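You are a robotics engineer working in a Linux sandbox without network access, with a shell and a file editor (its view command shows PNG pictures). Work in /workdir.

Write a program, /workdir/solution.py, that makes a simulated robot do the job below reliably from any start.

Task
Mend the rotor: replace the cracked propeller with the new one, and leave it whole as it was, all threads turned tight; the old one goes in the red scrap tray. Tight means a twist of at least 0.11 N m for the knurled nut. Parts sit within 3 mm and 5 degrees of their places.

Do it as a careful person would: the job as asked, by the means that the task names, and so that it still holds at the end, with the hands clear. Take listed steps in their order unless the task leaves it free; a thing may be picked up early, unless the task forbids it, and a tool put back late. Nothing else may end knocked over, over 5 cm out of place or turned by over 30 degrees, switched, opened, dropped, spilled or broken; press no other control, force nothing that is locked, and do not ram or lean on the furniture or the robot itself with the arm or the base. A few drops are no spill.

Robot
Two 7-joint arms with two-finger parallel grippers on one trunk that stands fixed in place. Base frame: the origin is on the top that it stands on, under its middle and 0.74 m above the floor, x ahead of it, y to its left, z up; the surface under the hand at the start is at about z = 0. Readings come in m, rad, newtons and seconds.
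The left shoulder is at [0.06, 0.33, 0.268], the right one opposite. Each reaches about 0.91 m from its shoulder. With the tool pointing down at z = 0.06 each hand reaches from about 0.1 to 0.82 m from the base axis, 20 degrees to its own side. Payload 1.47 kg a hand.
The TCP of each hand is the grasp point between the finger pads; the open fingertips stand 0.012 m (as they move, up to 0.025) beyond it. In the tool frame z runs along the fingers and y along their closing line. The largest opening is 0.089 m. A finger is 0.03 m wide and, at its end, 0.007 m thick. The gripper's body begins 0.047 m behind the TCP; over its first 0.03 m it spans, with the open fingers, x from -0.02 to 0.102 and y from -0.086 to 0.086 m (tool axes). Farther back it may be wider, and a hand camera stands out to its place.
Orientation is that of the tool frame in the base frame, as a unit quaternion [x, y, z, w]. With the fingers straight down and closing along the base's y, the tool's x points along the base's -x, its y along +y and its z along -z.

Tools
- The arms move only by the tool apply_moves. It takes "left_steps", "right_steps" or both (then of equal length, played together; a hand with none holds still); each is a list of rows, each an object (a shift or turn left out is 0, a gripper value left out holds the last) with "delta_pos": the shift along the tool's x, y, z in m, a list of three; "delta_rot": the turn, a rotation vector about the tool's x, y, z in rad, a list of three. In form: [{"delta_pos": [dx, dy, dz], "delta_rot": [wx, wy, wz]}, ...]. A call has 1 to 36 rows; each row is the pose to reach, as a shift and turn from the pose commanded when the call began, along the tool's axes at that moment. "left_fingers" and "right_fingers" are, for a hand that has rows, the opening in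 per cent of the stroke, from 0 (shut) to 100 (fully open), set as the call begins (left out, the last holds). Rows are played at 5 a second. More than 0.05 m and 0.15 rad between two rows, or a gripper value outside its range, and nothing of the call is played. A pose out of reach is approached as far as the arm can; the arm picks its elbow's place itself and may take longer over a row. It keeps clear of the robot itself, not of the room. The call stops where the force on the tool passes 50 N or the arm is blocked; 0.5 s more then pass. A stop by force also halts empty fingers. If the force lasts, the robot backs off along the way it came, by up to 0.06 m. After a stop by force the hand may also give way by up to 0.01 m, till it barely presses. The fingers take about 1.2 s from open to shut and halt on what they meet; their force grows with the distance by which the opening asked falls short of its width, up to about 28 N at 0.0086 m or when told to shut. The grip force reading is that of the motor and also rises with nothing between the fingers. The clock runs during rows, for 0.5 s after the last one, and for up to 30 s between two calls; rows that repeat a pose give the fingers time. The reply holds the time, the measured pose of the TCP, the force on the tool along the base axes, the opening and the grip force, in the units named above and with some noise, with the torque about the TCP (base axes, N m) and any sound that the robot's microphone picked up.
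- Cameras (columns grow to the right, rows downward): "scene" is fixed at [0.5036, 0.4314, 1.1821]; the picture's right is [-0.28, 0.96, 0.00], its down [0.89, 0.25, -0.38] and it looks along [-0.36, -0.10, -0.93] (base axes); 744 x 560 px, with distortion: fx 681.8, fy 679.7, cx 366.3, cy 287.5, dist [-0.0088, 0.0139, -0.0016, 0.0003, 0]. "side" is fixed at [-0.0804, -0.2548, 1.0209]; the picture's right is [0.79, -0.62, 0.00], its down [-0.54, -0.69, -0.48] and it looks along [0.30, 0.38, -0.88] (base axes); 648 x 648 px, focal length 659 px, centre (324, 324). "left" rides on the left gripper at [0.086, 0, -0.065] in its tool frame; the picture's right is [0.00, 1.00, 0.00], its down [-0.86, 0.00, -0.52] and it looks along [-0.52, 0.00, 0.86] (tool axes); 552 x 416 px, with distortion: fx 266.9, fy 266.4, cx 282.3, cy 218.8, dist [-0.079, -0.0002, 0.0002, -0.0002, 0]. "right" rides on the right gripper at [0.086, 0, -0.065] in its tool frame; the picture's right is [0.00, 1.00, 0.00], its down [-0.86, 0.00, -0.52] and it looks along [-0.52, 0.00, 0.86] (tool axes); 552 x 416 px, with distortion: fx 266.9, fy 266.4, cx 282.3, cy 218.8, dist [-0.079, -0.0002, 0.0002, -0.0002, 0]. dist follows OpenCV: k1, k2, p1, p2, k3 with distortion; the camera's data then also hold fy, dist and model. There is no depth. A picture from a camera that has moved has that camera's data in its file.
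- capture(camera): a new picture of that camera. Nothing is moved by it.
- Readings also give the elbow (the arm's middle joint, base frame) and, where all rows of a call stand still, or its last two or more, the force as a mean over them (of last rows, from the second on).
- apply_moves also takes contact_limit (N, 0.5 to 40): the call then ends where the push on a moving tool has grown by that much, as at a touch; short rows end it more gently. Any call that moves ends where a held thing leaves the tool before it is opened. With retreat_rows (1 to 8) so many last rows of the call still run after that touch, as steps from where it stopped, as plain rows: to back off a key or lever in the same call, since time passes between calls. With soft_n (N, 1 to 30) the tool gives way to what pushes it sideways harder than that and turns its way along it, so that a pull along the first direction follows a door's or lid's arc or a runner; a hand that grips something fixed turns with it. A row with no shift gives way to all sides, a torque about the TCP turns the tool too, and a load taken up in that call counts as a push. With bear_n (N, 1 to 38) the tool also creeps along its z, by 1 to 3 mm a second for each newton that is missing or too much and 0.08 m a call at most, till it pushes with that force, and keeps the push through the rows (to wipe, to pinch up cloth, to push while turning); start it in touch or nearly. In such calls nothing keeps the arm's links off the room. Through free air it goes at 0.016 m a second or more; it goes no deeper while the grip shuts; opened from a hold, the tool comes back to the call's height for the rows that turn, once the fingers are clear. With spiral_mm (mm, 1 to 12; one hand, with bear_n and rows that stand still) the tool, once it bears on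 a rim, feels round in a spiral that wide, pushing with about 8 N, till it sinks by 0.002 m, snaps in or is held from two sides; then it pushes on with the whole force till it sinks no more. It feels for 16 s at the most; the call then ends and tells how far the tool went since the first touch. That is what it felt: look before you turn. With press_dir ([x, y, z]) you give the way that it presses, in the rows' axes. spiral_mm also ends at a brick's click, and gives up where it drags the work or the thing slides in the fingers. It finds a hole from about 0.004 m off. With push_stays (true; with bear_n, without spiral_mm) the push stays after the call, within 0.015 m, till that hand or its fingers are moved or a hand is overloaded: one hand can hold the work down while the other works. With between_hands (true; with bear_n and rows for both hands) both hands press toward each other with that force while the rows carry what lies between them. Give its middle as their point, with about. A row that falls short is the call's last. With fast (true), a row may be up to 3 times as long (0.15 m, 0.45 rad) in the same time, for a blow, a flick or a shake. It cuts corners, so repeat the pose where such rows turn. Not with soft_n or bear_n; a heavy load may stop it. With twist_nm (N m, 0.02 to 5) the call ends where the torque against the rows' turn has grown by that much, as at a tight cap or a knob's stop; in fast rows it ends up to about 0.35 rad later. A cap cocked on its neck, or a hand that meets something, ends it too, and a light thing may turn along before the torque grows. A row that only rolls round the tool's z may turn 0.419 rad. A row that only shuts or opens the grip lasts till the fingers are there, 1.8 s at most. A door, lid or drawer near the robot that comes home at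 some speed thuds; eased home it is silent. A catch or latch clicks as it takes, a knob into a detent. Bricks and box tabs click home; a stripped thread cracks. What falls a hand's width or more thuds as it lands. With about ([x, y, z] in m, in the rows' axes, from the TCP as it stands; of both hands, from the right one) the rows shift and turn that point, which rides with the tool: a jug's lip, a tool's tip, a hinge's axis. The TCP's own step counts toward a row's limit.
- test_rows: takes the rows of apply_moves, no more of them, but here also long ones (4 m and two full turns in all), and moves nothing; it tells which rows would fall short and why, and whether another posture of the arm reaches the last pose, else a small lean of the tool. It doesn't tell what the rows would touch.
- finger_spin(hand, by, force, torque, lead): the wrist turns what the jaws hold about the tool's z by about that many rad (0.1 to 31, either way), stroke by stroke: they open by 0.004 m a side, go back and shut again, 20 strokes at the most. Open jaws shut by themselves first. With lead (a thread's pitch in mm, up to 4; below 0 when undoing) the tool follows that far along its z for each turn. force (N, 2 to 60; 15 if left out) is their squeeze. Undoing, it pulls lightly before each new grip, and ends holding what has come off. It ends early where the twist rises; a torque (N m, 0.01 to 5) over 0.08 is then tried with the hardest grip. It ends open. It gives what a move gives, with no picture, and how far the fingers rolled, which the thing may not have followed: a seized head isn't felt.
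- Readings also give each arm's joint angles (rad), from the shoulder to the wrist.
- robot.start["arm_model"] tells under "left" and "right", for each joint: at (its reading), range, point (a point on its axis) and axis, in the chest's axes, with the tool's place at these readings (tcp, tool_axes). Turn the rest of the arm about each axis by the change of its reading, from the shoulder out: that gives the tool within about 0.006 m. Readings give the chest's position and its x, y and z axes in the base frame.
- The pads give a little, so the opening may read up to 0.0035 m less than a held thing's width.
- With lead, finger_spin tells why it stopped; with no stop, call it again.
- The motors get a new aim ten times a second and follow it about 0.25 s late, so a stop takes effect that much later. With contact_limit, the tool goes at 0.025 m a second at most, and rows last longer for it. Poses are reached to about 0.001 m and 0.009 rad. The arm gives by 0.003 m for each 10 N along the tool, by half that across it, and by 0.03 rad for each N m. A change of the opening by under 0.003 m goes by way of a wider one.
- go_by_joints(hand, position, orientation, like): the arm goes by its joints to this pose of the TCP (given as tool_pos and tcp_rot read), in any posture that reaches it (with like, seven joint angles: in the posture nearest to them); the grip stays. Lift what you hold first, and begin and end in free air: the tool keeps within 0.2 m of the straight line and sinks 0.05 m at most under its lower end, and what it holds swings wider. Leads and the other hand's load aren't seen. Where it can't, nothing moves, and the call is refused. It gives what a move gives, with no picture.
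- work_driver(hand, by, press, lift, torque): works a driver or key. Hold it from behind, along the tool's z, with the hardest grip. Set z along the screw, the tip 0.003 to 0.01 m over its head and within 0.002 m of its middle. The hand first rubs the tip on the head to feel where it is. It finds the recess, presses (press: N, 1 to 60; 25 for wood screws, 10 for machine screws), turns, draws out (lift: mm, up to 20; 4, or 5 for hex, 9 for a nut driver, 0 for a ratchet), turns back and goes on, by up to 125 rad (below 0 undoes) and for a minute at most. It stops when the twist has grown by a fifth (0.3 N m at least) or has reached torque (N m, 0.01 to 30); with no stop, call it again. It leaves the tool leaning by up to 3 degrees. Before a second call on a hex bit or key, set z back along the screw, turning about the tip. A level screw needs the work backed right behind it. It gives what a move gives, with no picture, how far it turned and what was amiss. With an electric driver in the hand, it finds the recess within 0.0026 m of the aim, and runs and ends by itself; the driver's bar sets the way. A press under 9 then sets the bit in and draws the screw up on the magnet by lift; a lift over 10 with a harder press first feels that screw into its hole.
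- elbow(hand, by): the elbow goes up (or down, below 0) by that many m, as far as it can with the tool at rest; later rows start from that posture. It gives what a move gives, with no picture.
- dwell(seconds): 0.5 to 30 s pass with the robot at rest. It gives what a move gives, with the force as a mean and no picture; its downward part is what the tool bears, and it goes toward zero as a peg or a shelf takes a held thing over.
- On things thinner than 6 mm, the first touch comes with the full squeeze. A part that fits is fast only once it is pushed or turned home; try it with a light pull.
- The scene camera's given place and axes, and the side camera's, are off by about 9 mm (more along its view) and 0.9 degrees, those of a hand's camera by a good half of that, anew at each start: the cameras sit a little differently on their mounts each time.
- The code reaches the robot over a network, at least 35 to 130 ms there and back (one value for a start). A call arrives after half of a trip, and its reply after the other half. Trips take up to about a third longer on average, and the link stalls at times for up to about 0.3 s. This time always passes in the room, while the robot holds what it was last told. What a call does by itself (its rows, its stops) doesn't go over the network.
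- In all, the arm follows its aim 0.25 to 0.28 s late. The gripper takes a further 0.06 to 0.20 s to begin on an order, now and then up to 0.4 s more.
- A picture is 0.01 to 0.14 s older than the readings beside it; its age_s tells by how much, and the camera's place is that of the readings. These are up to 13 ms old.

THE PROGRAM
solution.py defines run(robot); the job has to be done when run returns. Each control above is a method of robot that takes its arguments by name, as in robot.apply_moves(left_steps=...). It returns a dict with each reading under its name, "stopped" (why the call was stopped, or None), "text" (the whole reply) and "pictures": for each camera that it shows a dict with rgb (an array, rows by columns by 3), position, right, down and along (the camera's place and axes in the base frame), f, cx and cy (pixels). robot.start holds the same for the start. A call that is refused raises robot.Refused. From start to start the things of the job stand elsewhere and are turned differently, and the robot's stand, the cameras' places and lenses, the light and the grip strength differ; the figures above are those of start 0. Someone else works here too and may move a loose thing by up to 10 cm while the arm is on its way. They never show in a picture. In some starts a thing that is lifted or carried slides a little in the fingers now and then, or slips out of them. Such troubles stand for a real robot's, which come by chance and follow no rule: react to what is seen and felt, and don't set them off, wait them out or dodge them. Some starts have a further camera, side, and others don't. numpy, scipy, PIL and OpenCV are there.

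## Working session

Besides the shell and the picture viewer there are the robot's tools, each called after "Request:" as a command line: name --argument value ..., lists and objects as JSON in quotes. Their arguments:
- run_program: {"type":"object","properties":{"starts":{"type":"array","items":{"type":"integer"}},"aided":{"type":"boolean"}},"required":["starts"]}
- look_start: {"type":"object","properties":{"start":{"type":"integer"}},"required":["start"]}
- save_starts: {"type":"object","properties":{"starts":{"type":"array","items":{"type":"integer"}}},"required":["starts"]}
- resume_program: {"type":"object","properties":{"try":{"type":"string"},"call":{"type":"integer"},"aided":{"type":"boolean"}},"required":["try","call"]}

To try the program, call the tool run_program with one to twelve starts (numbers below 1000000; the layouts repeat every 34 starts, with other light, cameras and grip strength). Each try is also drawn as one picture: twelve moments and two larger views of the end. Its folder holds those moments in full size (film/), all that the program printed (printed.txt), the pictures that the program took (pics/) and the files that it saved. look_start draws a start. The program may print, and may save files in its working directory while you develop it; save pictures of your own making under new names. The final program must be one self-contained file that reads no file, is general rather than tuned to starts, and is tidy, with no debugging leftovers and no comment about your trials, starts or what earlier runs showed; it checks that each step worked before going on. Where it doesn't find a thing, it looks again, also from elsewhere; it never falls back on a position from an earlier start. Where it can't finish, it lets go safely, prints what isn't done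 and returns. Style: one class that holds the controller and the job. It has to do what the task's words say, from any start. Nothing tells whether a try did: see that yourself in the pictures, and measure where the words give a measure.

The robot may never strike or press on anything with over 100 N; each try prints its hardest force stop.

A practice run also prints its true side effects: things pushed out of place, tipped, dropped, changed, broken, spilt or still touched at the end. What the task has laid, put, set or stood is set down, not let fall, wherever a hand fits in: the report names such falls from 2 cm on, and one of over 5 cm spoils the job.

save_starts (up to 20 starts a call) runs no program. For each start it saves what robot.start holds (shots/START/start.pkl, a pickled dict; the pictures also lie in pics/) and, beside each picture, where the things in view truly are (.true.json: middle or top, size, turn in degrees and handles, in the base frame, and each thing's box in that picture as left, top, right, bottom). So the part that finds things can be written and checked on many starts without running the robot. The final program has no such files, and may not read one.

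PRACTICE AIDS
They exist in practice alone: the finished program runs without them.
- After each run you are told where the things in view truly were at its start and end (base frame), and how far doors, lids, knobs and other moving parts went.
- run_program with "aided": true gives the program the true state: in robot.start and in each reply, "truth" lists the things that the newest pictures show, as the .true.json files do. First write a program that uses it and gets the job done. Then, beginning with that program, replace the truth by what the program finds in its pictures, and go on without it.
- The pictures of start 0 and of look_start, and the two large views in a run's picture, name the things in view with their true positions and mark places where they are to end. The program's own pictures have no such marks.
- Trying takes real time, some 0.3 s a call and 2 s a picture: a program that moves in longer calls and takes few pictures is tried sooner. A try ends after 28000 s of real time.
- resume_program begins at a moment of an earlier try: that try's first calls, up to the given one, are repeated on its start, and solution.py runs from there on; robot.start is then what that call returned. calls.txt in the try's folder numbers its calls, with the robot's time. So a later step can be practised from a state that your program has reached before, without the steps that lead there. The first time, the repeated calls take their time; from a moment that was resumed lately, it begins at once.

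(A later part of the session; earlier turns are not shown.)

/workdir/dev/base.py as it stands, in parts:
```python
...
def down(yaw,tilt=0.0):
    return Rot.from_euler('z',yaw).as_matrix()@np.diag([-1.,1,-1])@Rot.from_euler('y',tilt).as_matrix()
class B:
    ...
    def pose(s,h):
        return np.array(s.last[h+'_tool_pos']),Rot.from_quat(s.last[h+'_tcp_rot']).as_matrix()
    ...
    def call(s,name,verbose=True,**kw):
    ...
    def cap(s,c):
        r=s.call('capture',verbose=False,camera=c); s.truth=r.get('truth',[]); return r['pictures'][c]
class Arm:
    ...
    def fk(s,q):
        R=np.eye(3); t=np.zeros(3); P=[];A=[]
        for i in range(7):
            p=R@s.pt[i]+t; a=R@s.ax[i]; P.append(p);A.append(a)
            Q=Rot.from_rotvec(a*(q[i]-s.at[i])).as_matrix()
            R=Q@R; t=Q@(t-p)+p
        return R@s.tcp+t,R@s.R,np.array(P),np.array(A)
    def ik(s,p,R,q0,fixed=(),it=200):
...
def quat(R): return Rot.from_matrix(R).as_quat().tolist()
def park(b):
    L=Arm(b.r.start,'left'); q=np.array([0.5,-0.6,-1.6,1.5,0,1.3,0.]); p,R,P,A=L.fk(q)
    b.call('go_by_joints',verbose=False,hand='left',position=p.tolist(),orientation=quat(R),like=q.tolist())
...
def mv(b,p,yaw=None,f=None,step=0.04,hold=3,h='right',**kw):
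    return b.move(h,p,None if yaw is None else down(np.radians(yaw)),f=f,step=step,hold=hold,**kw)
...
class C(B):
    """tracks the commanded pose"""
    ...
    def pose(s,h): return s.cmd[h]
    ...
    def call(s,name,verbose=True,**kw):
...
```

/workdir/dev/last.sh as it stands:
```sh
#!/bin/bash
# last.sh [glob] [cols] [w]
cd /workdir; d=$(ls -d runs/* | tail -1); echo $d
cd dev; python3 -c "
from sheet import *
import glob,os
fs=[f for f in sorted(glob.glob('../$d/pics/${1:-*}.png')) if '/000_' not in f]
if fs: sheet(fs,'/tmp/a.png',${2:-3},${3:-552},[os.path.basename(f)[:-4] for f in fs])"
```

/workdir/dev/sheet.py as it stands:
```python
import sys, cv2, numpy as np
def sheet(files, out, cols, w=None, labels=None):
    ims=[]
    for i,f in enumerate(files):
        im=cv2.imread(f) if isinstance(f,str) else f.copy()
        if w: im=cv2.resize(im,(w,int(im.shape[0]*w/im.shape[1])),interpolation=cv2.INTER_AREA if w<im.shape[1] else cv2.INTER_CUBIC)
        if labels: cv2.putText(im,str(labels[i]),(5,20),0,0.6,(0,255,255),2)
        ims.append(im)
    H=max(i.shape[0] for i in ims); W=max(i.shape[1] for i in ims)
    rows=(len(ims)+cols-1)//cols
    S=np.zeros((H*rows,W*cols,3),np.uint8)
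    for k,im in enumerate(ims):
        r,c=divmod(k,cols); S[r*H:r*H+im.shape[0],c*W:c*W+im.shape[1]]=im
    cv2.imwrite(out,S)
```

```bash
cd /workdir; d=$(ls -d runs/* | tail -1); grep "contact\|^\[\|ERR" $d/printed.txt | sed 's/(right hand).*now//' | cut -c1-220; cd dev;  python3 -c "
from sheet import *
import glob,os
fs=[f for f in sorted(glob.glob('../$d/pics/*right.png')) if '/000' not in f][-4:]
sheet([cv2.imread(f)[130:330,180:380] for f in fs],'/tmp/b.png',4,490,[os.path.basename(f)[:3] for f in fs])"
```

```text
apply_moves {'contact_limit': 3} t 396.5 [[0.4629, -0.1999, 0.026], [-0.1, -1.2, 0.8], [0.0, 0.01, 0.0], 0.026, 27.6] yaw -89.8 ['stopped in row 9  l'] 4.0s
ERR 0 [-2.3 -0.1  0.1] [-2.  -0.2  0.1] [-2.  -0.2 -0.1] [-2.1 -0.2  0. ]
ERR 1 [-2.4  1.2  1.1] [-2.5  1.4  0.7] [-2.5  1.4  0.7] [-2.5  1.4  0.7]
ERR 2 [-0.4  1.5  1.6] [-0.2  1.1  1.5] [-0.2  1.1  1.6] [-0.3  1.1  1.5]
ERR 3 [0.6 0.2 2. ] [0.9 0.7 2.5] [0.9 0.7 2.4] [0.9 0.7 2.5]
ERR 4 [0.6 1.3 2.3] [0.3 1.1 1.9] [0.3 1.1 1.9] [0.3 1.1 1.9]
ERR 5 [-0.2  1.1  2.2] [-0.2  1.3  2. ] [-0.2  1.3  2.1] [-0.2  1.3  2.1]
ERR 6 [-0.6 -0.1  1.2] [-0.7 -0.2  1.4] [-0.7 -0.2  1.3] [-0.7 -0.2  1.3]
ERR 7 [-0.5  0.6  1.2] [-0.5  0.6  1.1] [-0.5  0.6  1.1] [-0.5  0.6  1.1]
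ERR 8 [-0.3  0.5  1.8] [-0.4  0.6  1.8] [-0.4  0.6  1.8] [-0.4  0.5  1.8]
ERR 9 [-0.4  1.   1.3] [-0.3  0.9  1.4] [-0.3  0.9  1.3] [-0.3  0.9  1.3]
apply_moves {'contact_limit': 3} t 450.0 [[0.2444, 0.3228, 0.0947], [1.5, 1.5, 0.7], [-0.01, 0.01, -0.01], 0.0, 18.2] yaw -179.9 ['stopped in row 8  l'] 3.0s
apply_moves {'contact_limit': 3} t 454.8 [[0.2449, 0.2776, 0.0946], [-0.5, 0.6, 0.2], [0.01, 0.0, -0.01], 0.0, 18.3] yaw -179.9 ['stopped in row 8  l'] 1.3s
[('new propeller', [0.172, -0.106, 0.007], [0.34, 0.034, 0.013], -67.0, 0)]
```

View /tmp/b.png

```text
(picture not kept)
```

```bash
cd /workdir; ls runs/016_start1/film; tail -8 runs/016_start1/calls.txt; cat > dev/e13.py <<'E'
def run(robot):
    b=C(robot); h='right'
    print(robot.start['text'])
    b.cap('scene'); b.cap('side')
E
cat dev/base.py dev/e13.py > solution.py
```

```text
00_163s.png
01_181s.png
02_193s.png
03_217s.png
04_242s.png
05_274s.png
06_290s.png
07_324s.png
08_361s.png
09_403s.png
10_425s.png
11_464s.png
236 451.0 s apply_moves
237 452.6 s apply_moves
238 454.8 s apply_moves
239 455.6 s apply_moves
240 457.2 s apply_moves
241 461.9 s apply_moves
242 463.7 s apply_moves
243 463.8 s capture
```

Request:
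resume_program --try "runs/016_start1" --call 241 --aided true

```text
start 1: the program ran to its end; ended at 462 s after 2 calls; force stops 0; side effects: none; picture: runs/017_start1/film.png
truly, at the start (base frame, m): new propeller middle [0.172, -0.106, 0.007], turned -67.0 degrees; clamp plate middle [0.245, 0.3, 0.059], turned -90.0 degrees; spinner middle [0.245, 0.3, 0.091], turned -90.0 degrees; cracked propeller middle [0.245, 0.3, 0.049], turned -90.0 degrees; red scrap tray top [0.173, 0.689, 0.004], turned -71.0 degrees; rotor leaflet middle [0.496, 0.386, 0.133], turned -80.0 degrees
truly, at the end (base frame, m): new propeller middle [0.172, -0.106, 0.007], turned -67.0 degrees; clamp plate middle [0.38, 0.08, 0.004], turned -90.0 degrees; knurled nut middle [0.301, 0.078, 0.01], turned -83.0 degrees; knurled nut middle [0.3, 0.03, 0.01], turned -45.0 degrees; spinner middle [0.363, -0.05, 0.028], turned -90.0 degrees; cracked propeller middle [0.463, -0.201, 0.007], turned -90.0 degrees; red scrap tray top [0.173, 0.689, 0.004], turned -71.0 degrees; scrap tray middle [0.173, 0.689, 0.015], turned -71.0 degrees
t: 461.9
left_tool_pos: [0.216, 0.8634, 0.4136]
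left_tcp_rot: [0.777, 0.536, 0.284, 0.169]
left_wrist_force: [-0.1, 0.0, 0.2]
left_moment: [-0.02, 0.0, -0.03]
left_opening: 0.089
left_gripper_force: 0.1
left_joint angles: [0.497, -0.604, -1.597, 1.503, -0.002, 1.299, 0.002]
left_elbow: [-0.0622, 0.4561, 0.5083]
right_tool_pos: [0.1716, -0.0691, 0.1449]
right_tcp_rot: [0.596, 0.803, -0.003, 0.001]
right_wrist_force: [-0.9, 0.4, 0.8]
right_moment: [-0.02, 0.02, 0.01]
right_opening: 0.0445
right_gripper_force: 0.1
right_joint angles: [0.799, -0.579, 0.377, 2.784, 0.253, 0.927, -0.901]
right_elbow: [-0.0357, -0.4035, 0.5401]
right joints allow a turn about the tool's z of: [4.712, -3.316]
the right forearm leant on something, up to 70 N
chest position: [-0.0001, -0.0, 0.268]
chest axes: [[1.0, 0.0, 0.0], [0.0, 1.0, 0.0], [0.0, 0.0, 1.0]]
hardest press of base, trunk or arm so far: 56 N
stops so far: 1
stopped in row 16 (right hand): the arm was blocked (forearm on something outside); the commanded pose is now the measured one
```

```bash
cd /workdir; dev/last.sh '*' 2 700
```

```text
runs/017_start1
```

View /tmp/a.png

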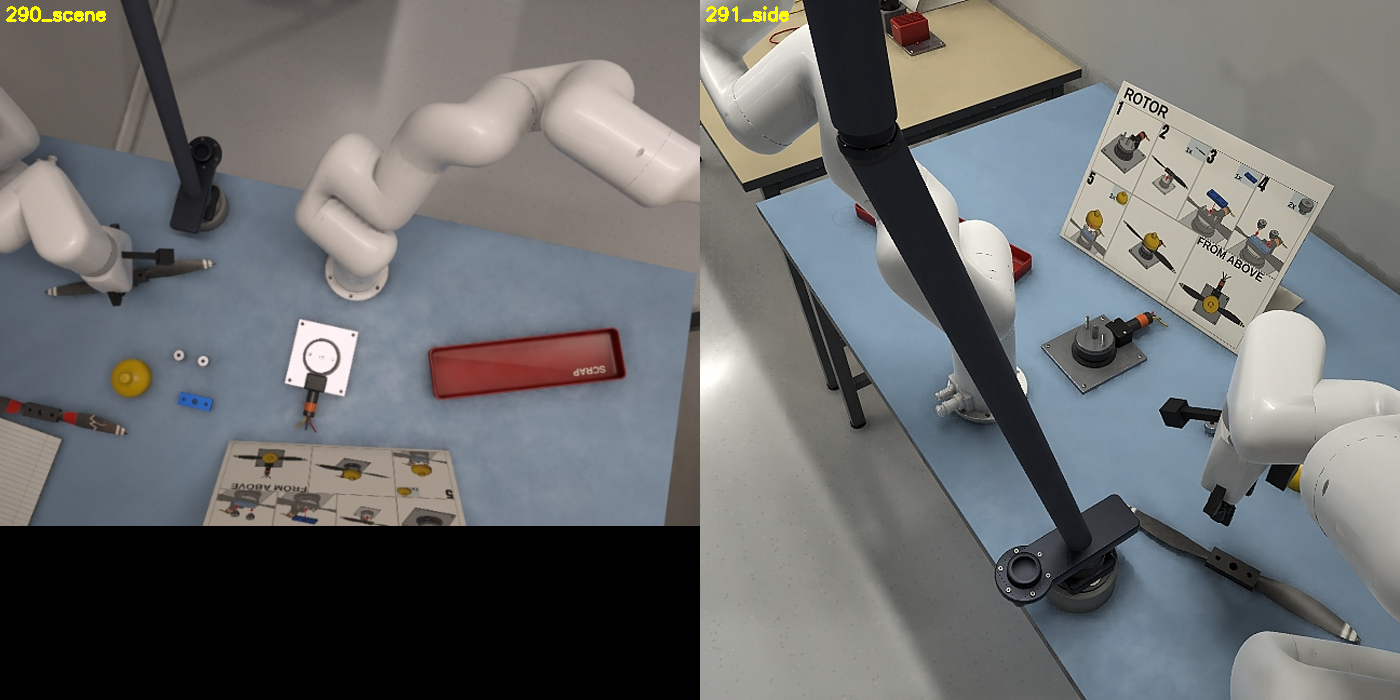

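```bash
cd /workdir; cat > dev/e13.py <<'E'
def look_R(cam,target,roll=0):
    a=np.array(target,float)-cam; a/=np.linalg.norm(a)
    r=np.cross(a,[0,0,1.]); r/=np.linalg.norm(r); d=np.cross(a,r)
    r,d=-r,-d
    M=np.array([[0,1,0],[-0.8553,0,-0.5181],[-0.5181,0,0.8553]])
    R=np.array([r,d,a]).T@M
    return np.array(cam)-R@[0.086,0,-0.065],R
def run(robot):
    b=C(robot); h='right'
    for cam in([0.45,0.35,0.6],[0.5,0.1,0.7],[-0.25,0.2,0.6]):
        p,R=look_R(np.array(cam),[0.05,-0.3,0.45])
        try:
            b.call('go_by_joints',hand='left',position=p.tolist(),orientation=quat(R)); b.cap('left')
        except robot.Refused as e: print(e)
E
cat dev/base.py dev/e13.py > solution.py; cat > /tmp/t.py <<'E'
exec(open('dev/base.py').read())
s=pickle.load(open('shots/1/start.pkl','rb'))
Rr=Arm(s,'right'); print(Rr.fk([0.799, -0.579, 0.377, 2.784, 0.253, 0.927, -0.901]))
c=s['pictures']['scene']
for u,v in[(125,140),(155,0)]:
    u*=744/700; v*=744/700
    d=c['along']+c['right']*(u-c['cx'])/c['f']+c['down']*(v-c['cy'])/c['f']
    print(c['position']+d*(-0.74-c['position'][2])/d[2])
E
python3 /tmp/t.py
```

```text
(array([ 0.1713, -0.0696,  0.1448]), array([[-0.2894,  0.9572, -0.0022],
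       [ 0.9572,  0.2894, -0.0072],
       [-0.0062, -0.0042, -1.    ]]), array([[ 0.0599, -0.33  ,  0.268 ],
       [ 0.0599, -0.33  ,  0.268 ],
       [-0.052 , -0.4449,  0.5133],
       [-0.0372, -0.4022,  0.54  ],
       [ 0.1285, -0.1302,  0.3921],
       [ 0.1285, -0.1302,  0.3921],
       [ 0.1716, -0.0685,  0.2946]]), array([[ 0.    ,  0.    ,  1.    ],
       [-0.7167,  0.6974,  0.    ],
       [-0.3817, -0.3922,  0.837 ],
       [-0.8812,  0.4277, -0.2014],
       [ 0.4551,  0.6525, -0.6059],
       [-0.8212,  0.5707, -0.0023],
       [-0.0022, -0.0072, -1.    ]]))
[-0.2985 -0.5284 -0.74  ]
[-0.8009 -0.5626 -0.74  ]
```

Request:
resume_program --try "runs/016_start1" --call 241 --aided true

```text
start 1: the program ran to its end; ended at 470 s after 5 calls; force stops 0; side effects: none; picture: runs/018_start1/film.png
truly, at the start (base frame, m): new propeller middle [0.172, -0.106, 0.007], turned -67.0 degrees; clamp plate middle [0.245, 0.3, 0.059], turned -90.0 degrees; spinner middle [0.245, 0.3, 0.091], turned -90.0 degrees; cracked propeller middle [0.245, 0.3, 0.049], turned -90.0 degrees; red scrap tray top [0.173, 0.689, 0.004], turned -71.0 degrees; rotor leaflet middle [0.496, 0.386, 0.133], turned -80.0 degrees
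truly, at the end (base frame, m): new propeller middle [0.172, -0.106, 0.007], turned -67.0 degrees; clamp plate middle [0.38, 0.08, 0.004], turned -90.0 degrees; knurled nut middle [0.301, 0.078, 0.01], turned -83.0 degrees; knurled nut middle [0.3, 0.03, 0.01], turned -45.0 degrees; spinner middle [0.363, -0.05, 0.028], turned -90.0 degrees; cracked propeller middle [0.463, -0.201, 0.007], turned -90.0 degrees; red scrap tray top [0.173, 0.689, 0.004], turned -71.0 degrees
go_by_joints {'hand': 'left', 'position': [0.3944657158908731, 0.2597567883226688, 0.6198168472352986], 'orientation': [0.798485382549008, 0.44618979427673555, -0.3528027872448453, 0.197144501955081]} t 464.5 [[0.3945, 0.2596, 0.6196], [-0.2, -0.4, 0.1], [0.03, -0.02, 0.03], 0.089, 0.1] yaw -121.9 ['hardest press of base, trunk or arm so far: 56 N', 'stops so far: 1'] 2.5s
it found no way there; nothing moved
go_by_joints {'hand': 'left', 'position': [-0.19498570871128731, 0.1083095145188122, 0.6136705532413563], 'orientation': [0.4562271485635859, 0.8057840004174934, -0.18603470428867977, 0.3285727048690202]} t 469.3 [[-0.1944, 0.108, 0.6138], [0.1, 0.7, 0.0], [-0.03, 0.01, -0.05], 0.089, 0.1] yaw -59.2 ['hardest press of base, trunk or arm so far: 56 N', 'stops so far: 1'] 3.0s
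```

```bash
cd /workdir; dev/last.sh '*' 3 600
```

```text
runs/018_start1
```

View /tmp/a.png

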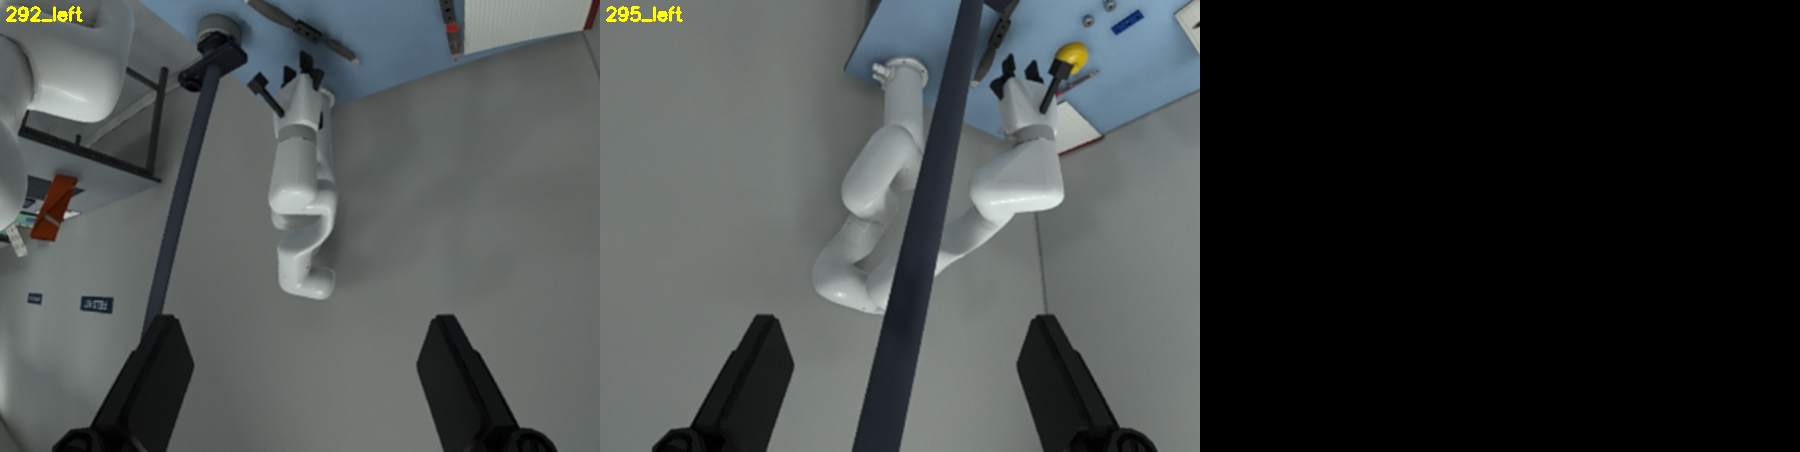

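```bash
cd /workdir; cat > dev/e14.py <<'E'
import re
def test(b,h,poses):
    p0,R0=b.pose(h)
    rows=[{'delta_pos':(R0.T@(np.array(p)-p0)).tolist(),'delta_rot':Rot.from_matrix(R0.T@R).as_rotvec().tolist()} for p,R in poses]
    t=b.r.test_rows(**{h+'_steps':rows})['text']
    m=re.search(r'row ([\d, ]+) \(row \d+: (.*?); short by ([\d.]+) m and ([\d.]+)',t)
    return 'OK' if not m else f"[{m[1].replace(', ','')} {m[2][-4:]} {m[3]}]"
def run(robot):
    b=C(robot); h='right'
    park(b)
    rot=[t for t in robot.start['truth'] if t['name']=='spinner'][0]['centre']
    if rot[1]>0:
        mv(b,[0.28,0.1,0.32],-120,f=40)
        x,y=rot[:2]
        for f in(0,38,60,100):
            mv(b,[x+0.03,y-0.05,0.19],-120,f=f,hold=6)
            print('SCAN open',f,[ (yaw,test(b,h,[([x,y+0.022,z],down(np.radians(yaw))) for z in(0.17,0.13,0.10)])) for yaw in(-260,-250,-240,-120,-110,-100,-90)])
            if f in(38,):
              for dy in(0,-0.01,-0.02):
                print('SCAN prop',f,dy,[ (tilt,test(b,h,[([x,y+dy,z],down(-np.pi/2,tilt)) for z in(0.15,0.11,0.085,0.065)])) for tilt in(0,0.15,0.3,0.45,0.6)])
            if f==100: print('SCAN plate',test(b,h,[([x,y,z],down(-np.pi)) for z in(0.15,0.11,0.07)]))
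    else:
        A=Arm(robot.start,h); log=[]
        def go(p,yaw):
            q0=b.last['right_joint angles']; c0=b.cmd[h]
            b.call('apply_moves',verbose=False,right_steps=b.rows(h,p,down(np.radians(yaw)),hold=1))
            log.append((q0,c0,b.cmd[h],b.last['right_joint angles'])); print('Q',p,yaw,b.last['right_joint angles'],b.last['stopped'])
        go([0.35,-0.35,0.33],-90); go([0.3,0.0,0.3],-170)
        for swing in(None,0.9,-0.6):
            if swing is not None:
                q,e=A.ik(*b.cmd[h],np.array(b.last['right_joint angles'])*[1,1,0,1,1,1,1]+[0,0,swing,0,0,0,0],fixed=(2,))
                b.call('go_by_joints',hand=h,position=b.cmd[h][0].tolist(),orientation=quat(b.cmd[h][1]),like=q.tolist()); print('Q like',q,b.last['right_joint angles'])
            go([0.245,0.3,0.2],-180); go([0.245,0.3,0.1],-180);go([0.245,0.3,0.2],-90); go([0.245,0.1,0.2],-90); go([0.2,-0.1,0.2],-90);go([0.2,-0.1,0.17],-180)
            go([0.2,-0.1,0.17],-90); go([0.3,0.0,0.3],-170)
            b.call('dwell',verbose=False,seconds=3); print('Q dwell',b.last['right_joint angles'])
        pickle.dump(log,open('qlog.pkl','wb'))
E
cat dev/base.py dev/e14.py > solution.py
```

```text
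(no output)
```

Request:
run_program --starts '[15,7]' --aided true

```text
start 15: the program ran to its end; ended at 24 s after 50 calls; force stops 0; side effects: none; picture: runs/019_start15/film.png
truly, at the start (base frame, m): new propeller middle [0.262, -0.096, 0.007], turned -173.0 degrees; spinner middle [0.195, 0.3, 0.091], turned -90.0 degrees; cracked propeller middle [0.195, 0.3, 0.049], turned -90.0 degrees; red scrap tray top [0.252, 0.675, 0.004], turned -84.0 degrees; scrap tray middle [0.252, 0.675, 0.015], turned -84.0 degrees; rotor leaflet middle [0.527, 0.294, 0.133], turned -102.0 degrees
truly, at the end (base frame, m): new propeller middle [0.262, -0.096, 0.007], turned -173.0 degrees; spinner middle [0.195, 0.3, 0.091], turned -90.0 degrees; cracked propeller middle [0.195, 0.3, 0.049], turned -90.0 degrees; red scrap tray top [0.252, 0.675, 0.004], turned -84.0 degrees; rotor leaflet middle [0.527, 0.294, 0.133], turned -102.0 degrees; scrap tray middle [0.252, 0.675, 0.015], turned -84.0 degrees
apply_moves {'right_fingers': 40} t 7.6 [[0.2801, 0.0992, 0.3197], [-0.6, -0.4, -0.7], [0.01, 0.07, -0.01], 0.0358, 0.0] yaw -119.9 [] 2.3s
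apply_moves {'right_fingers': 0} t 10.6 [[0.2236, 0.2505, 0.1928], [0.4, -1.0, -0.2], [0.0, 0.03, -0.01], 0.0, 22.7] yaw -119.9 [] 2.1s
SCAN open 0 [(-260, 'OK'), (-250, 'OK'), (-240, 'OK'), (-120, 'OK'), (-110, 'OK'), (-100, 'OK'), (-90, 'OK')]
apply_moves {'right_fingers': 38} t 14.1 [[0.2236, 0.2505, 0.1927], [-0.2, 0.5, -0.3], [0.0, 0.04, 0.02], 0.0339, 0.1] yaw -119.9 [] 1.2s
SCAN open 38 [(-260, '[23  arm 0.026]'), (-250, 'OK'), (-240, 'OK'), (-120, 'OK'), (-110, '[3 body 0.024]'), (-100, '[23  arm 0.031]'), (-90, '[23  arm 0.036]')]
SCAN prop 38 0 [(0, '[234 body 0.01]'), (0.15, 'OK'), (0.3, 'OK'), (0.45, 'OK'), (0.6, 'OK')]
SCAN prop 38 -0.01 [(0, 'OK'), (0.15, 'OK'), (0.3, 'OK'), (0.45, 'OK'), (0.6, 'OK')]
SCAN prop 38 -0.02 [(0, 'OK'), (0.15, 'OK'), (0.3, 'OK'), (0.45, 'OK'), (0.6, 'OK')]
apply_moves {'right_fingers': 60} t 19.2 [[0.2237, 0.2505, 0.1926], [-0.2, 0.6, 0.8], [0.03, 0.0, -0.01], 0.053, 0.1] yaw -119.9 [] 1.1s
SCAN open 60 [(-260, '[23  arm 0.04]'), (-250, '[23  arm 0.019]'), (-240, 'OK'), (-120, '[3 body 0.018]'), (-110, '[23  arm 0.036]'), (-100, '[123  arm 0.003]'), (-90, '[123  arm 0.005]')]
apply_moves {'right_fingers': 100} t 22.7 [[0.2237, 0.2504, 0.1926], [0.5, 0.1, -0.4], [0.0, -0.01, 0.04], 0.0887, 0.1] yaw -119.9 [] 1.2s
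SCAN open 100 [(-260, '[123  arm 0.004]'), (-250, '[23  arm 0.038]'), (-240, 'OK'), (-120, '[123  arm 0.044]'), (-110, '[123  arm 0.045]'), (-100, '[123  arm 0.043]'), (-90, '[123  arm 0.044]')]
SCAN plate OK

start 7: the program crashed; ended at 18 s after 13 calls; force stops 0; side effects: none; picture: runs/019_start7/film.png
truly, at the start (base frame, m): new propeller middle [0.13, -0.583, 0.007], turned 78.0 degrees; clamp plate middle [0.195, -0.15, 0.059], turned -90.0 degrees; spinner middle [0.195, -0.15, 0.091], turned -90.0 degrees; cracked propeller middle [0.195, -0.15, 0.049], turned -90.0 degrees; red scrap tray top [0.217, 0.252, 0.004], turned -99.0 degrees; rotor leaflet middle [0.506, -0.175, 0.133], turned -98.0 degrees; notepad middle [0.59, -0.72, 0.004], turned -96.0 degrees
truly, at the end (base frame, m): new propeller middle [0.13, -0.583, 0.007], turned 78.0 degrees; spinner middle [0.195, -0.15, 0.091], turned -90.0 degrees; cracked propeller middle [0.195, -0.15, 0.049], turned -90.0 degrees; red scrap tray top [0.217, 0.252, 0.004], turned -99.0 degrees; rotor leaflet middle [0.506, -0.175, 0.133], turned -98.0 degrees
Q [0.35, -0.35, 0.33] -90 [-2.463, -1.801, 0.377, 2.094, 0.951, 2.686, 3.061] None
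Q [0.3, 0.0, 0.3] -170 [-2.461, -1.805, 0.374, 2.096, 0.948, 2.691, 3.07] None
Q [0.245, 0.3, 0.2] -180 [-2.461, -1.805, 0.374, 2.096, 0.948, 2.691, 3.07] None
Q [0.245, 0.3, 0.1] -180 [-2.461, -1.805, 0.374, 2.096, 0.948, 2.691, 3.07] None
Q [0.245, 0.3, 0.2] -90 [-2.461, -1.805, 0.374, 2.096, 0.948, 2.691, 3.07] None
Q [0.245, 0.1, 0.2] -90 [-2.461, -1.805, 0.374, 2.096, 0.948, 2.691, 3.07] None
Q [0.2, -0.1, 0.2] -90 [-2.461, -1.805, 0.374, 2.096, 0.948, 2.691, 3.07] None
Q [0.2, -0.1, 0.17] -180 [-2.461, -1.805, 0.374, 2.096, 0.948, 2.691, 3.07] None
Q [0.2, -0.1, 0.17] -90 [-2.461, -1.805, 0.374, 2.096, 0.948, 2.691, 3.07] None
Q [0.3, 0.0, 0.3] -170 [-2.461, -1.805, 0.374, 2.096, 0.948, 2.691, 3.07] None
Q dwell [-2.461, -1.805, 0.374, 2.096, 0.948, 2.691, 3.07]
Traceback (most recent call last):
  File "solution.py", line 150, in run
    b.call('go_by_joints',hand=h,position=b.cmd[h][0].tolist(),orientation=quat(b.cmd[h][1]),like=q.tolist()); print('Q like',q,b.last['right_joint angles'])
    ~~~~~~^^^^^^^^^^^^^^^^^^^^^^^^^^^^^^^^^^^^^^^^^^^^^^^^^^^^^^^^^^^^^^^^^^^^^^^^^^^^^^^^^^^^^^^^^^^^^^^^^^^
  File "solution.py", line 110, in call
    r=B.call(s,name,verbose,**kw)
  File "solution.py", line 22, in call
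    r=getattr(s.r,name)(**kw)
Refused: it found no way there; nothing moved
```

```bash
cd /workdir; grep -h "^SCAN\|^Q" runs/019*/printed.txt; ls runs/019_start7
```

```text
SCAN open 0 [(-260, 'OK'), (-250, 'OK'), (-240, 'OK'), (-120, 'OK'), (-110, 'OK'), (-100, 'OK'), (-90, 'OK')]
SCAN open 38 [(-260, '[23  arm 0.026]'), (-250, 'OK'), (-240, 'OK'), (-120, 'OK'), (-110, '[3 body 0.024]'), (-100, '[23  arm 0.031]'), (-90, '[23  arm 0.036]')]
SCAN prop 38 0 [(0, '[234 body 0.01]'), (0.15, 'OK'), (0.3, 'OK'), (0.45, 'OK'), (0.6, 'OK')]
SCAN prop 38 -0.01 [(0, 'OK'), (0.15, 'OK'), (0.3, 'OK'), (0.45, 'OK'), (0.6, 'OK')]
SCAN prop 38 -0.02 [(0, 'OK'), (0.15, 'OK'), (0.3, 'OK'), (0.45, 'OK'), (0.6, 'OK')]
SCAN open 60 [(-260, '[23  arm 0.04]'), (-250, '[23  arm 0.019]'), (-240, 'OK'), (-120, '[3 body 0.018]'), (-110, '[23  arm 0.036]'), (-100, '[123  arm 0.003]'), (-90, '[123  arm 0.005]')]
SCAN open 100 [(-260, '[123  arm 0.004]'), (-250, '[23  arm 0.038]'), (-240, 'OK'), (-120, '[123  arm 0.044]'), (-110, '[123  arm 0.045]'), (-100, '[123  arm 0.043]'), (-90, '[123  arm 0.044]')]
SCAN plate OK
Q [0.35, -0.35, 0.33] -90 [-2.463, -1.801, 0.377, 2.094, 0.951, 2.686, 3.061] None
Q [0.3, 0.0, 0.3] -170 [-2.461, -1.805, 0.374, 2.096, 0.948, 2.691, 3.07] None
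Q [0.245, 0.3, 0.2] -180 [-2.461, -1.805, 0.374, 2.096, 0.948, 2.691, 3.07] None
Q [0.245, 0.3, 0.1] -180 [-2.461, -1.805, 0.374, 2.096, 0.948, 2.691, 3.07] None
Q [0.245, 0.3, 0.2] -90 [-2.461, -1.805, 0.374, 2.096, 0.948, 2.691, 3.07] None
Q [0.245, 0.1, 0.2] -90 [-2.461, -1.805, 0.374, 2.096, 0.948, 2.691, 3.07] None
Q [0.2, -0.1, 0.2] -90 [-2.461, -1.805, 0.374, 2.096, 0.948, 2.691, 3.07] None
Q [0.2, -0.1, 0.17] -180 [-2.461, -1.805, 0.374, 2.096, 0.948, 2.691, 3.07] None
Q [0.2, -0.1, 0.17] -90 [-2.461, -1.805, 0.374, 2.096, 0.948, 2.691, 3.07] None
Q [0.3, 0.0, 0.3] -170 [-2.461, -1.805, 0.374, 2.096, 0.948, 2.691, 3.07] None
Q dwell [-2.461, -1.805, 0.374, 2.096, 0.948, 2.691, 3.07]
calls.txt
film
film.png
pics
printed.txt
solution.py
```

```bash
cd /workdir; python3 - <<'E'
s=open('dev/e14.py').read()
s=s.replace("go([0.35,-0.35,0.33],-90); go([0.3,0.0,0.3],-170)","""q,e=A.ik(np.array([0.3,0,0.3]),down(np.radians(-170)),[0.9,-0.2,0,2,0,1.2,0.7],fixed=(2,))
        b.call('go_by_joints',hand=h,position=[0.3,0,0.3],orientation=quat(down(np.radians(-170))),like=q.tolist()); print('Q like',q,b.last['right_joint angles'])""")
s=s.replace("go([0.245,0.3,0.2],-180); go([0.245,0.3,0.1],-180);go([0.245,0.3,0.2],-90); go([0.245,0.1,0.2],-90); go([0.2,-0.1,0.2],-90);go([0.2,-0.1,0.17],-180)","go([0.245,0.3,0.2],-180); go([0.245,0.3,0.1],-180);go([0.245,0.3,0.2],-90); go([0.245,0.1,0.2],-90); go([0.2,-0.1,0.2],-90);go([0.2,-0.1,0.17],-180)")
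open('dev/e14.py','w').write(s)
E
cat dev/base.py dev/e14.py > solution.py
```

```text
(no output)
```

Request:
run_program --starts '[7]' --aided true

```text
start 7: the program ran to its end; ended at 87 s after 31 calls; force stops 0; side effects: none; picture: runs/020_start7/film.png
truly, at the start (base frame, m): new propeller middle [0.13, -0.583, 0.007], turned 78.0 degrees; clamp plate middle [0.195, -0.15, 0.059], turned -90.0 degrees; spinner middle [0.195, -0.15, 0.091], turned -90.0 degrees; cracked propeller middle [0.195, -0.15, 0.049], turned -90.0 degrees; red scrap tray top [0.217, 0.252, 0.004], turned -99.0 degrees; rotor leaflet middle [0.506, -0.175, 0.133], turned -98.0 degrees; notepad middle [0.59, -0.72, 0.004], turned -96.0 degrees
truly, at the end (base frame, m): new propeller middle [0.13, -0.583, 0.007], turned 78.0 degrees; spinner middle [0.195, -0.15, 0.091], turned -90.0 degrees; cracked propeller middle [0.195, -0.15, 0.049], turned -90.0 degrees; red scrap tray top [0.217, 0.252, 0.004], turned -99.0 degrees; rotor leaflet middle [0.506, -0.175, 0.133], turned -98.0 degrees; scrap tray middle [0.217, 0.252, 0.015], turned -99.0 degrees
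nd': 'right', 'position': [0.29999999999999993, -2.7755575615628914e-17, 0.29999999999999993], 'orientation': [0.9961946980917455, 0.08715574274765807, 6.902313315727502e-22, 1.1769218125866355e-19], 'like': [-0.13397208630660054, -0.4260143620225358, 0.9, 2.0726431765796147, 0.3376481454623742, 1.3562748117748957, 0.4710515246144705]} t 32.7 [[0.3, 0.0001, 0.2994], [0.1, 0.4, 0.3], [0.03, 0.01, 0.01], 0.0886, 0.0] yaw -170.2 [] 0.8s
Q like [-0.134  -0.426   0.9     2.0726  0.3376  1.3563  0.4711] [-0.145, -0.431, 0.906, 2.073, 0.347, 1.358, 0.466]
Q [0.245, 0.3, 0.2] -180 [0.833, 0.866, 0.857, 1.079, -0.621, 1.442, 1.566] None
Q [0.245, 0.3, 0.1] -180 [0.782, 0.955, 0.831, 1.251, -0.698, 1.229, 1.621] None
Q [0.245, 0.3, 0.2] -90 [0.726, 0.967, 1.11, 1.093, -0.834, 1.508, 0.073] None
Q [0.245, 0.1, 0.2] -90 [-0.262, 0.632, 1.651, 2.054, -0.677, 1.234, 0.096] None
Q [0.2, -0.1, 0.2] -90 [-1.072, 1.094, 2.314, 2.656, -0.723, 1.449, 0.143] None
Q [0.2, -0.1, 0.17] -180 [-1.403, 0.838, 2.47, 2.759, -0.529, 1.157, 1.477] None
Q [0.2, -0.1, 0.17] -90 [-1.087, 1.086, 2.238, 2.723, -0.791, 1.367, 0.148] None
Q [0.3, 0.0, 0.3] -170 [-1.04, 0.466, 2.19, 2.061, -0.387, 1.384, 1.103] None
Q dwell [-1.042, 0.468, 2.19, 2.061, -0.387, 1.382, 1.103]
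go_by_joints {'hand': 'right', 'position': [0.29999999999999993, 0.0, 0.3], 'orientation': [0.9961946980917454, 0.08715574274765818, -2.571512126499019e-19, -2.683538170500877e-20], 'like': [1.6277431374125997, -0.29822926295585317, -0.6, 2.0821152125494997, -0.172506901003381, 1.3116990654848768, 0.918840293616192]} t 61.5 [[0.2999, 0.0, 0.2998], [-0.4, 0.0, 0.6], [0.04, -0.02, -0.01], 0.0886, 0.1] yaw -170.0 [] 2.4s
Q like [ 1.6277 -0.2982 -0.6     2.0821 -0.1725  1.3117  0.9188] [1.546, -0.284, -0.531, 2.086, -0.147, 1.306, 0.895]
Q [0.245, 0.3, 0.2] -180 [1.517, 0.745, -0.396, 1.103, 0.272, 1.347, 1.155] None
Q [0.245, 0.3, 0.1] -180 [1.525, 0.801, -0.36, 1.292, 0.29, 1.103, 1.134] None
Q [0.245, 0.3, 0.2] -90 [1.34, 0.707, -0.093, 1.119, 0.063, 1.319, -0.314] None
Q [0.245, 0.1, 0.2] -90 [1.321, 0.024, -0.159, 2.1, 0.005, 1.019, -0.408] None
Q [0.2, -0.1, 0.2] -90 [1.234, -0.721, -0.188, 2.717, -0.136, 1.138, -0.421] None
Q [0.2, -0.1, 0.17] -180 [0.89, -0.665, 0.129, 2.784, 0.094, 1.025, 0.944] None
Q [0.2, -0.1, 0.17] -90 [1.236, -0.675, -0.206, 2.786, -0.154, 1.026, -0.421] None
Q [0.3, 0.0, 0.3] -170 [0.955, -0.241, -0.009, 2.086, -0.002, 1.295, 0.77] None
Q dwell [0.955, -0.241, -0.01, 2.087, -0.002, 1.295, 0.768]
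```

```bash
cd /workdir; grep -h "^SCAN\|^Q" runs/020*/printed.txt | head -3; find . -name qlog.pkl
```

```text
Q like [ 0.9417 -0.2403  0.      2.0856 -0.      1.2963  0.7674] [0.901, -0.237, 0.037, 2.082, 0.009, 1.299, 0.756]
Q [0.245, 0.3, 0.2] -180 [1.168, 0.717, 0.194, 1.112, -0.133, 1.321, 1.353] None
Q [0.245, 0.3, 0.1] -180 [1.161, 0.784, 0.182, 1.281, -0.147, 1.087, 1.363] None
./runs/020_start7/qlog.pkl
```

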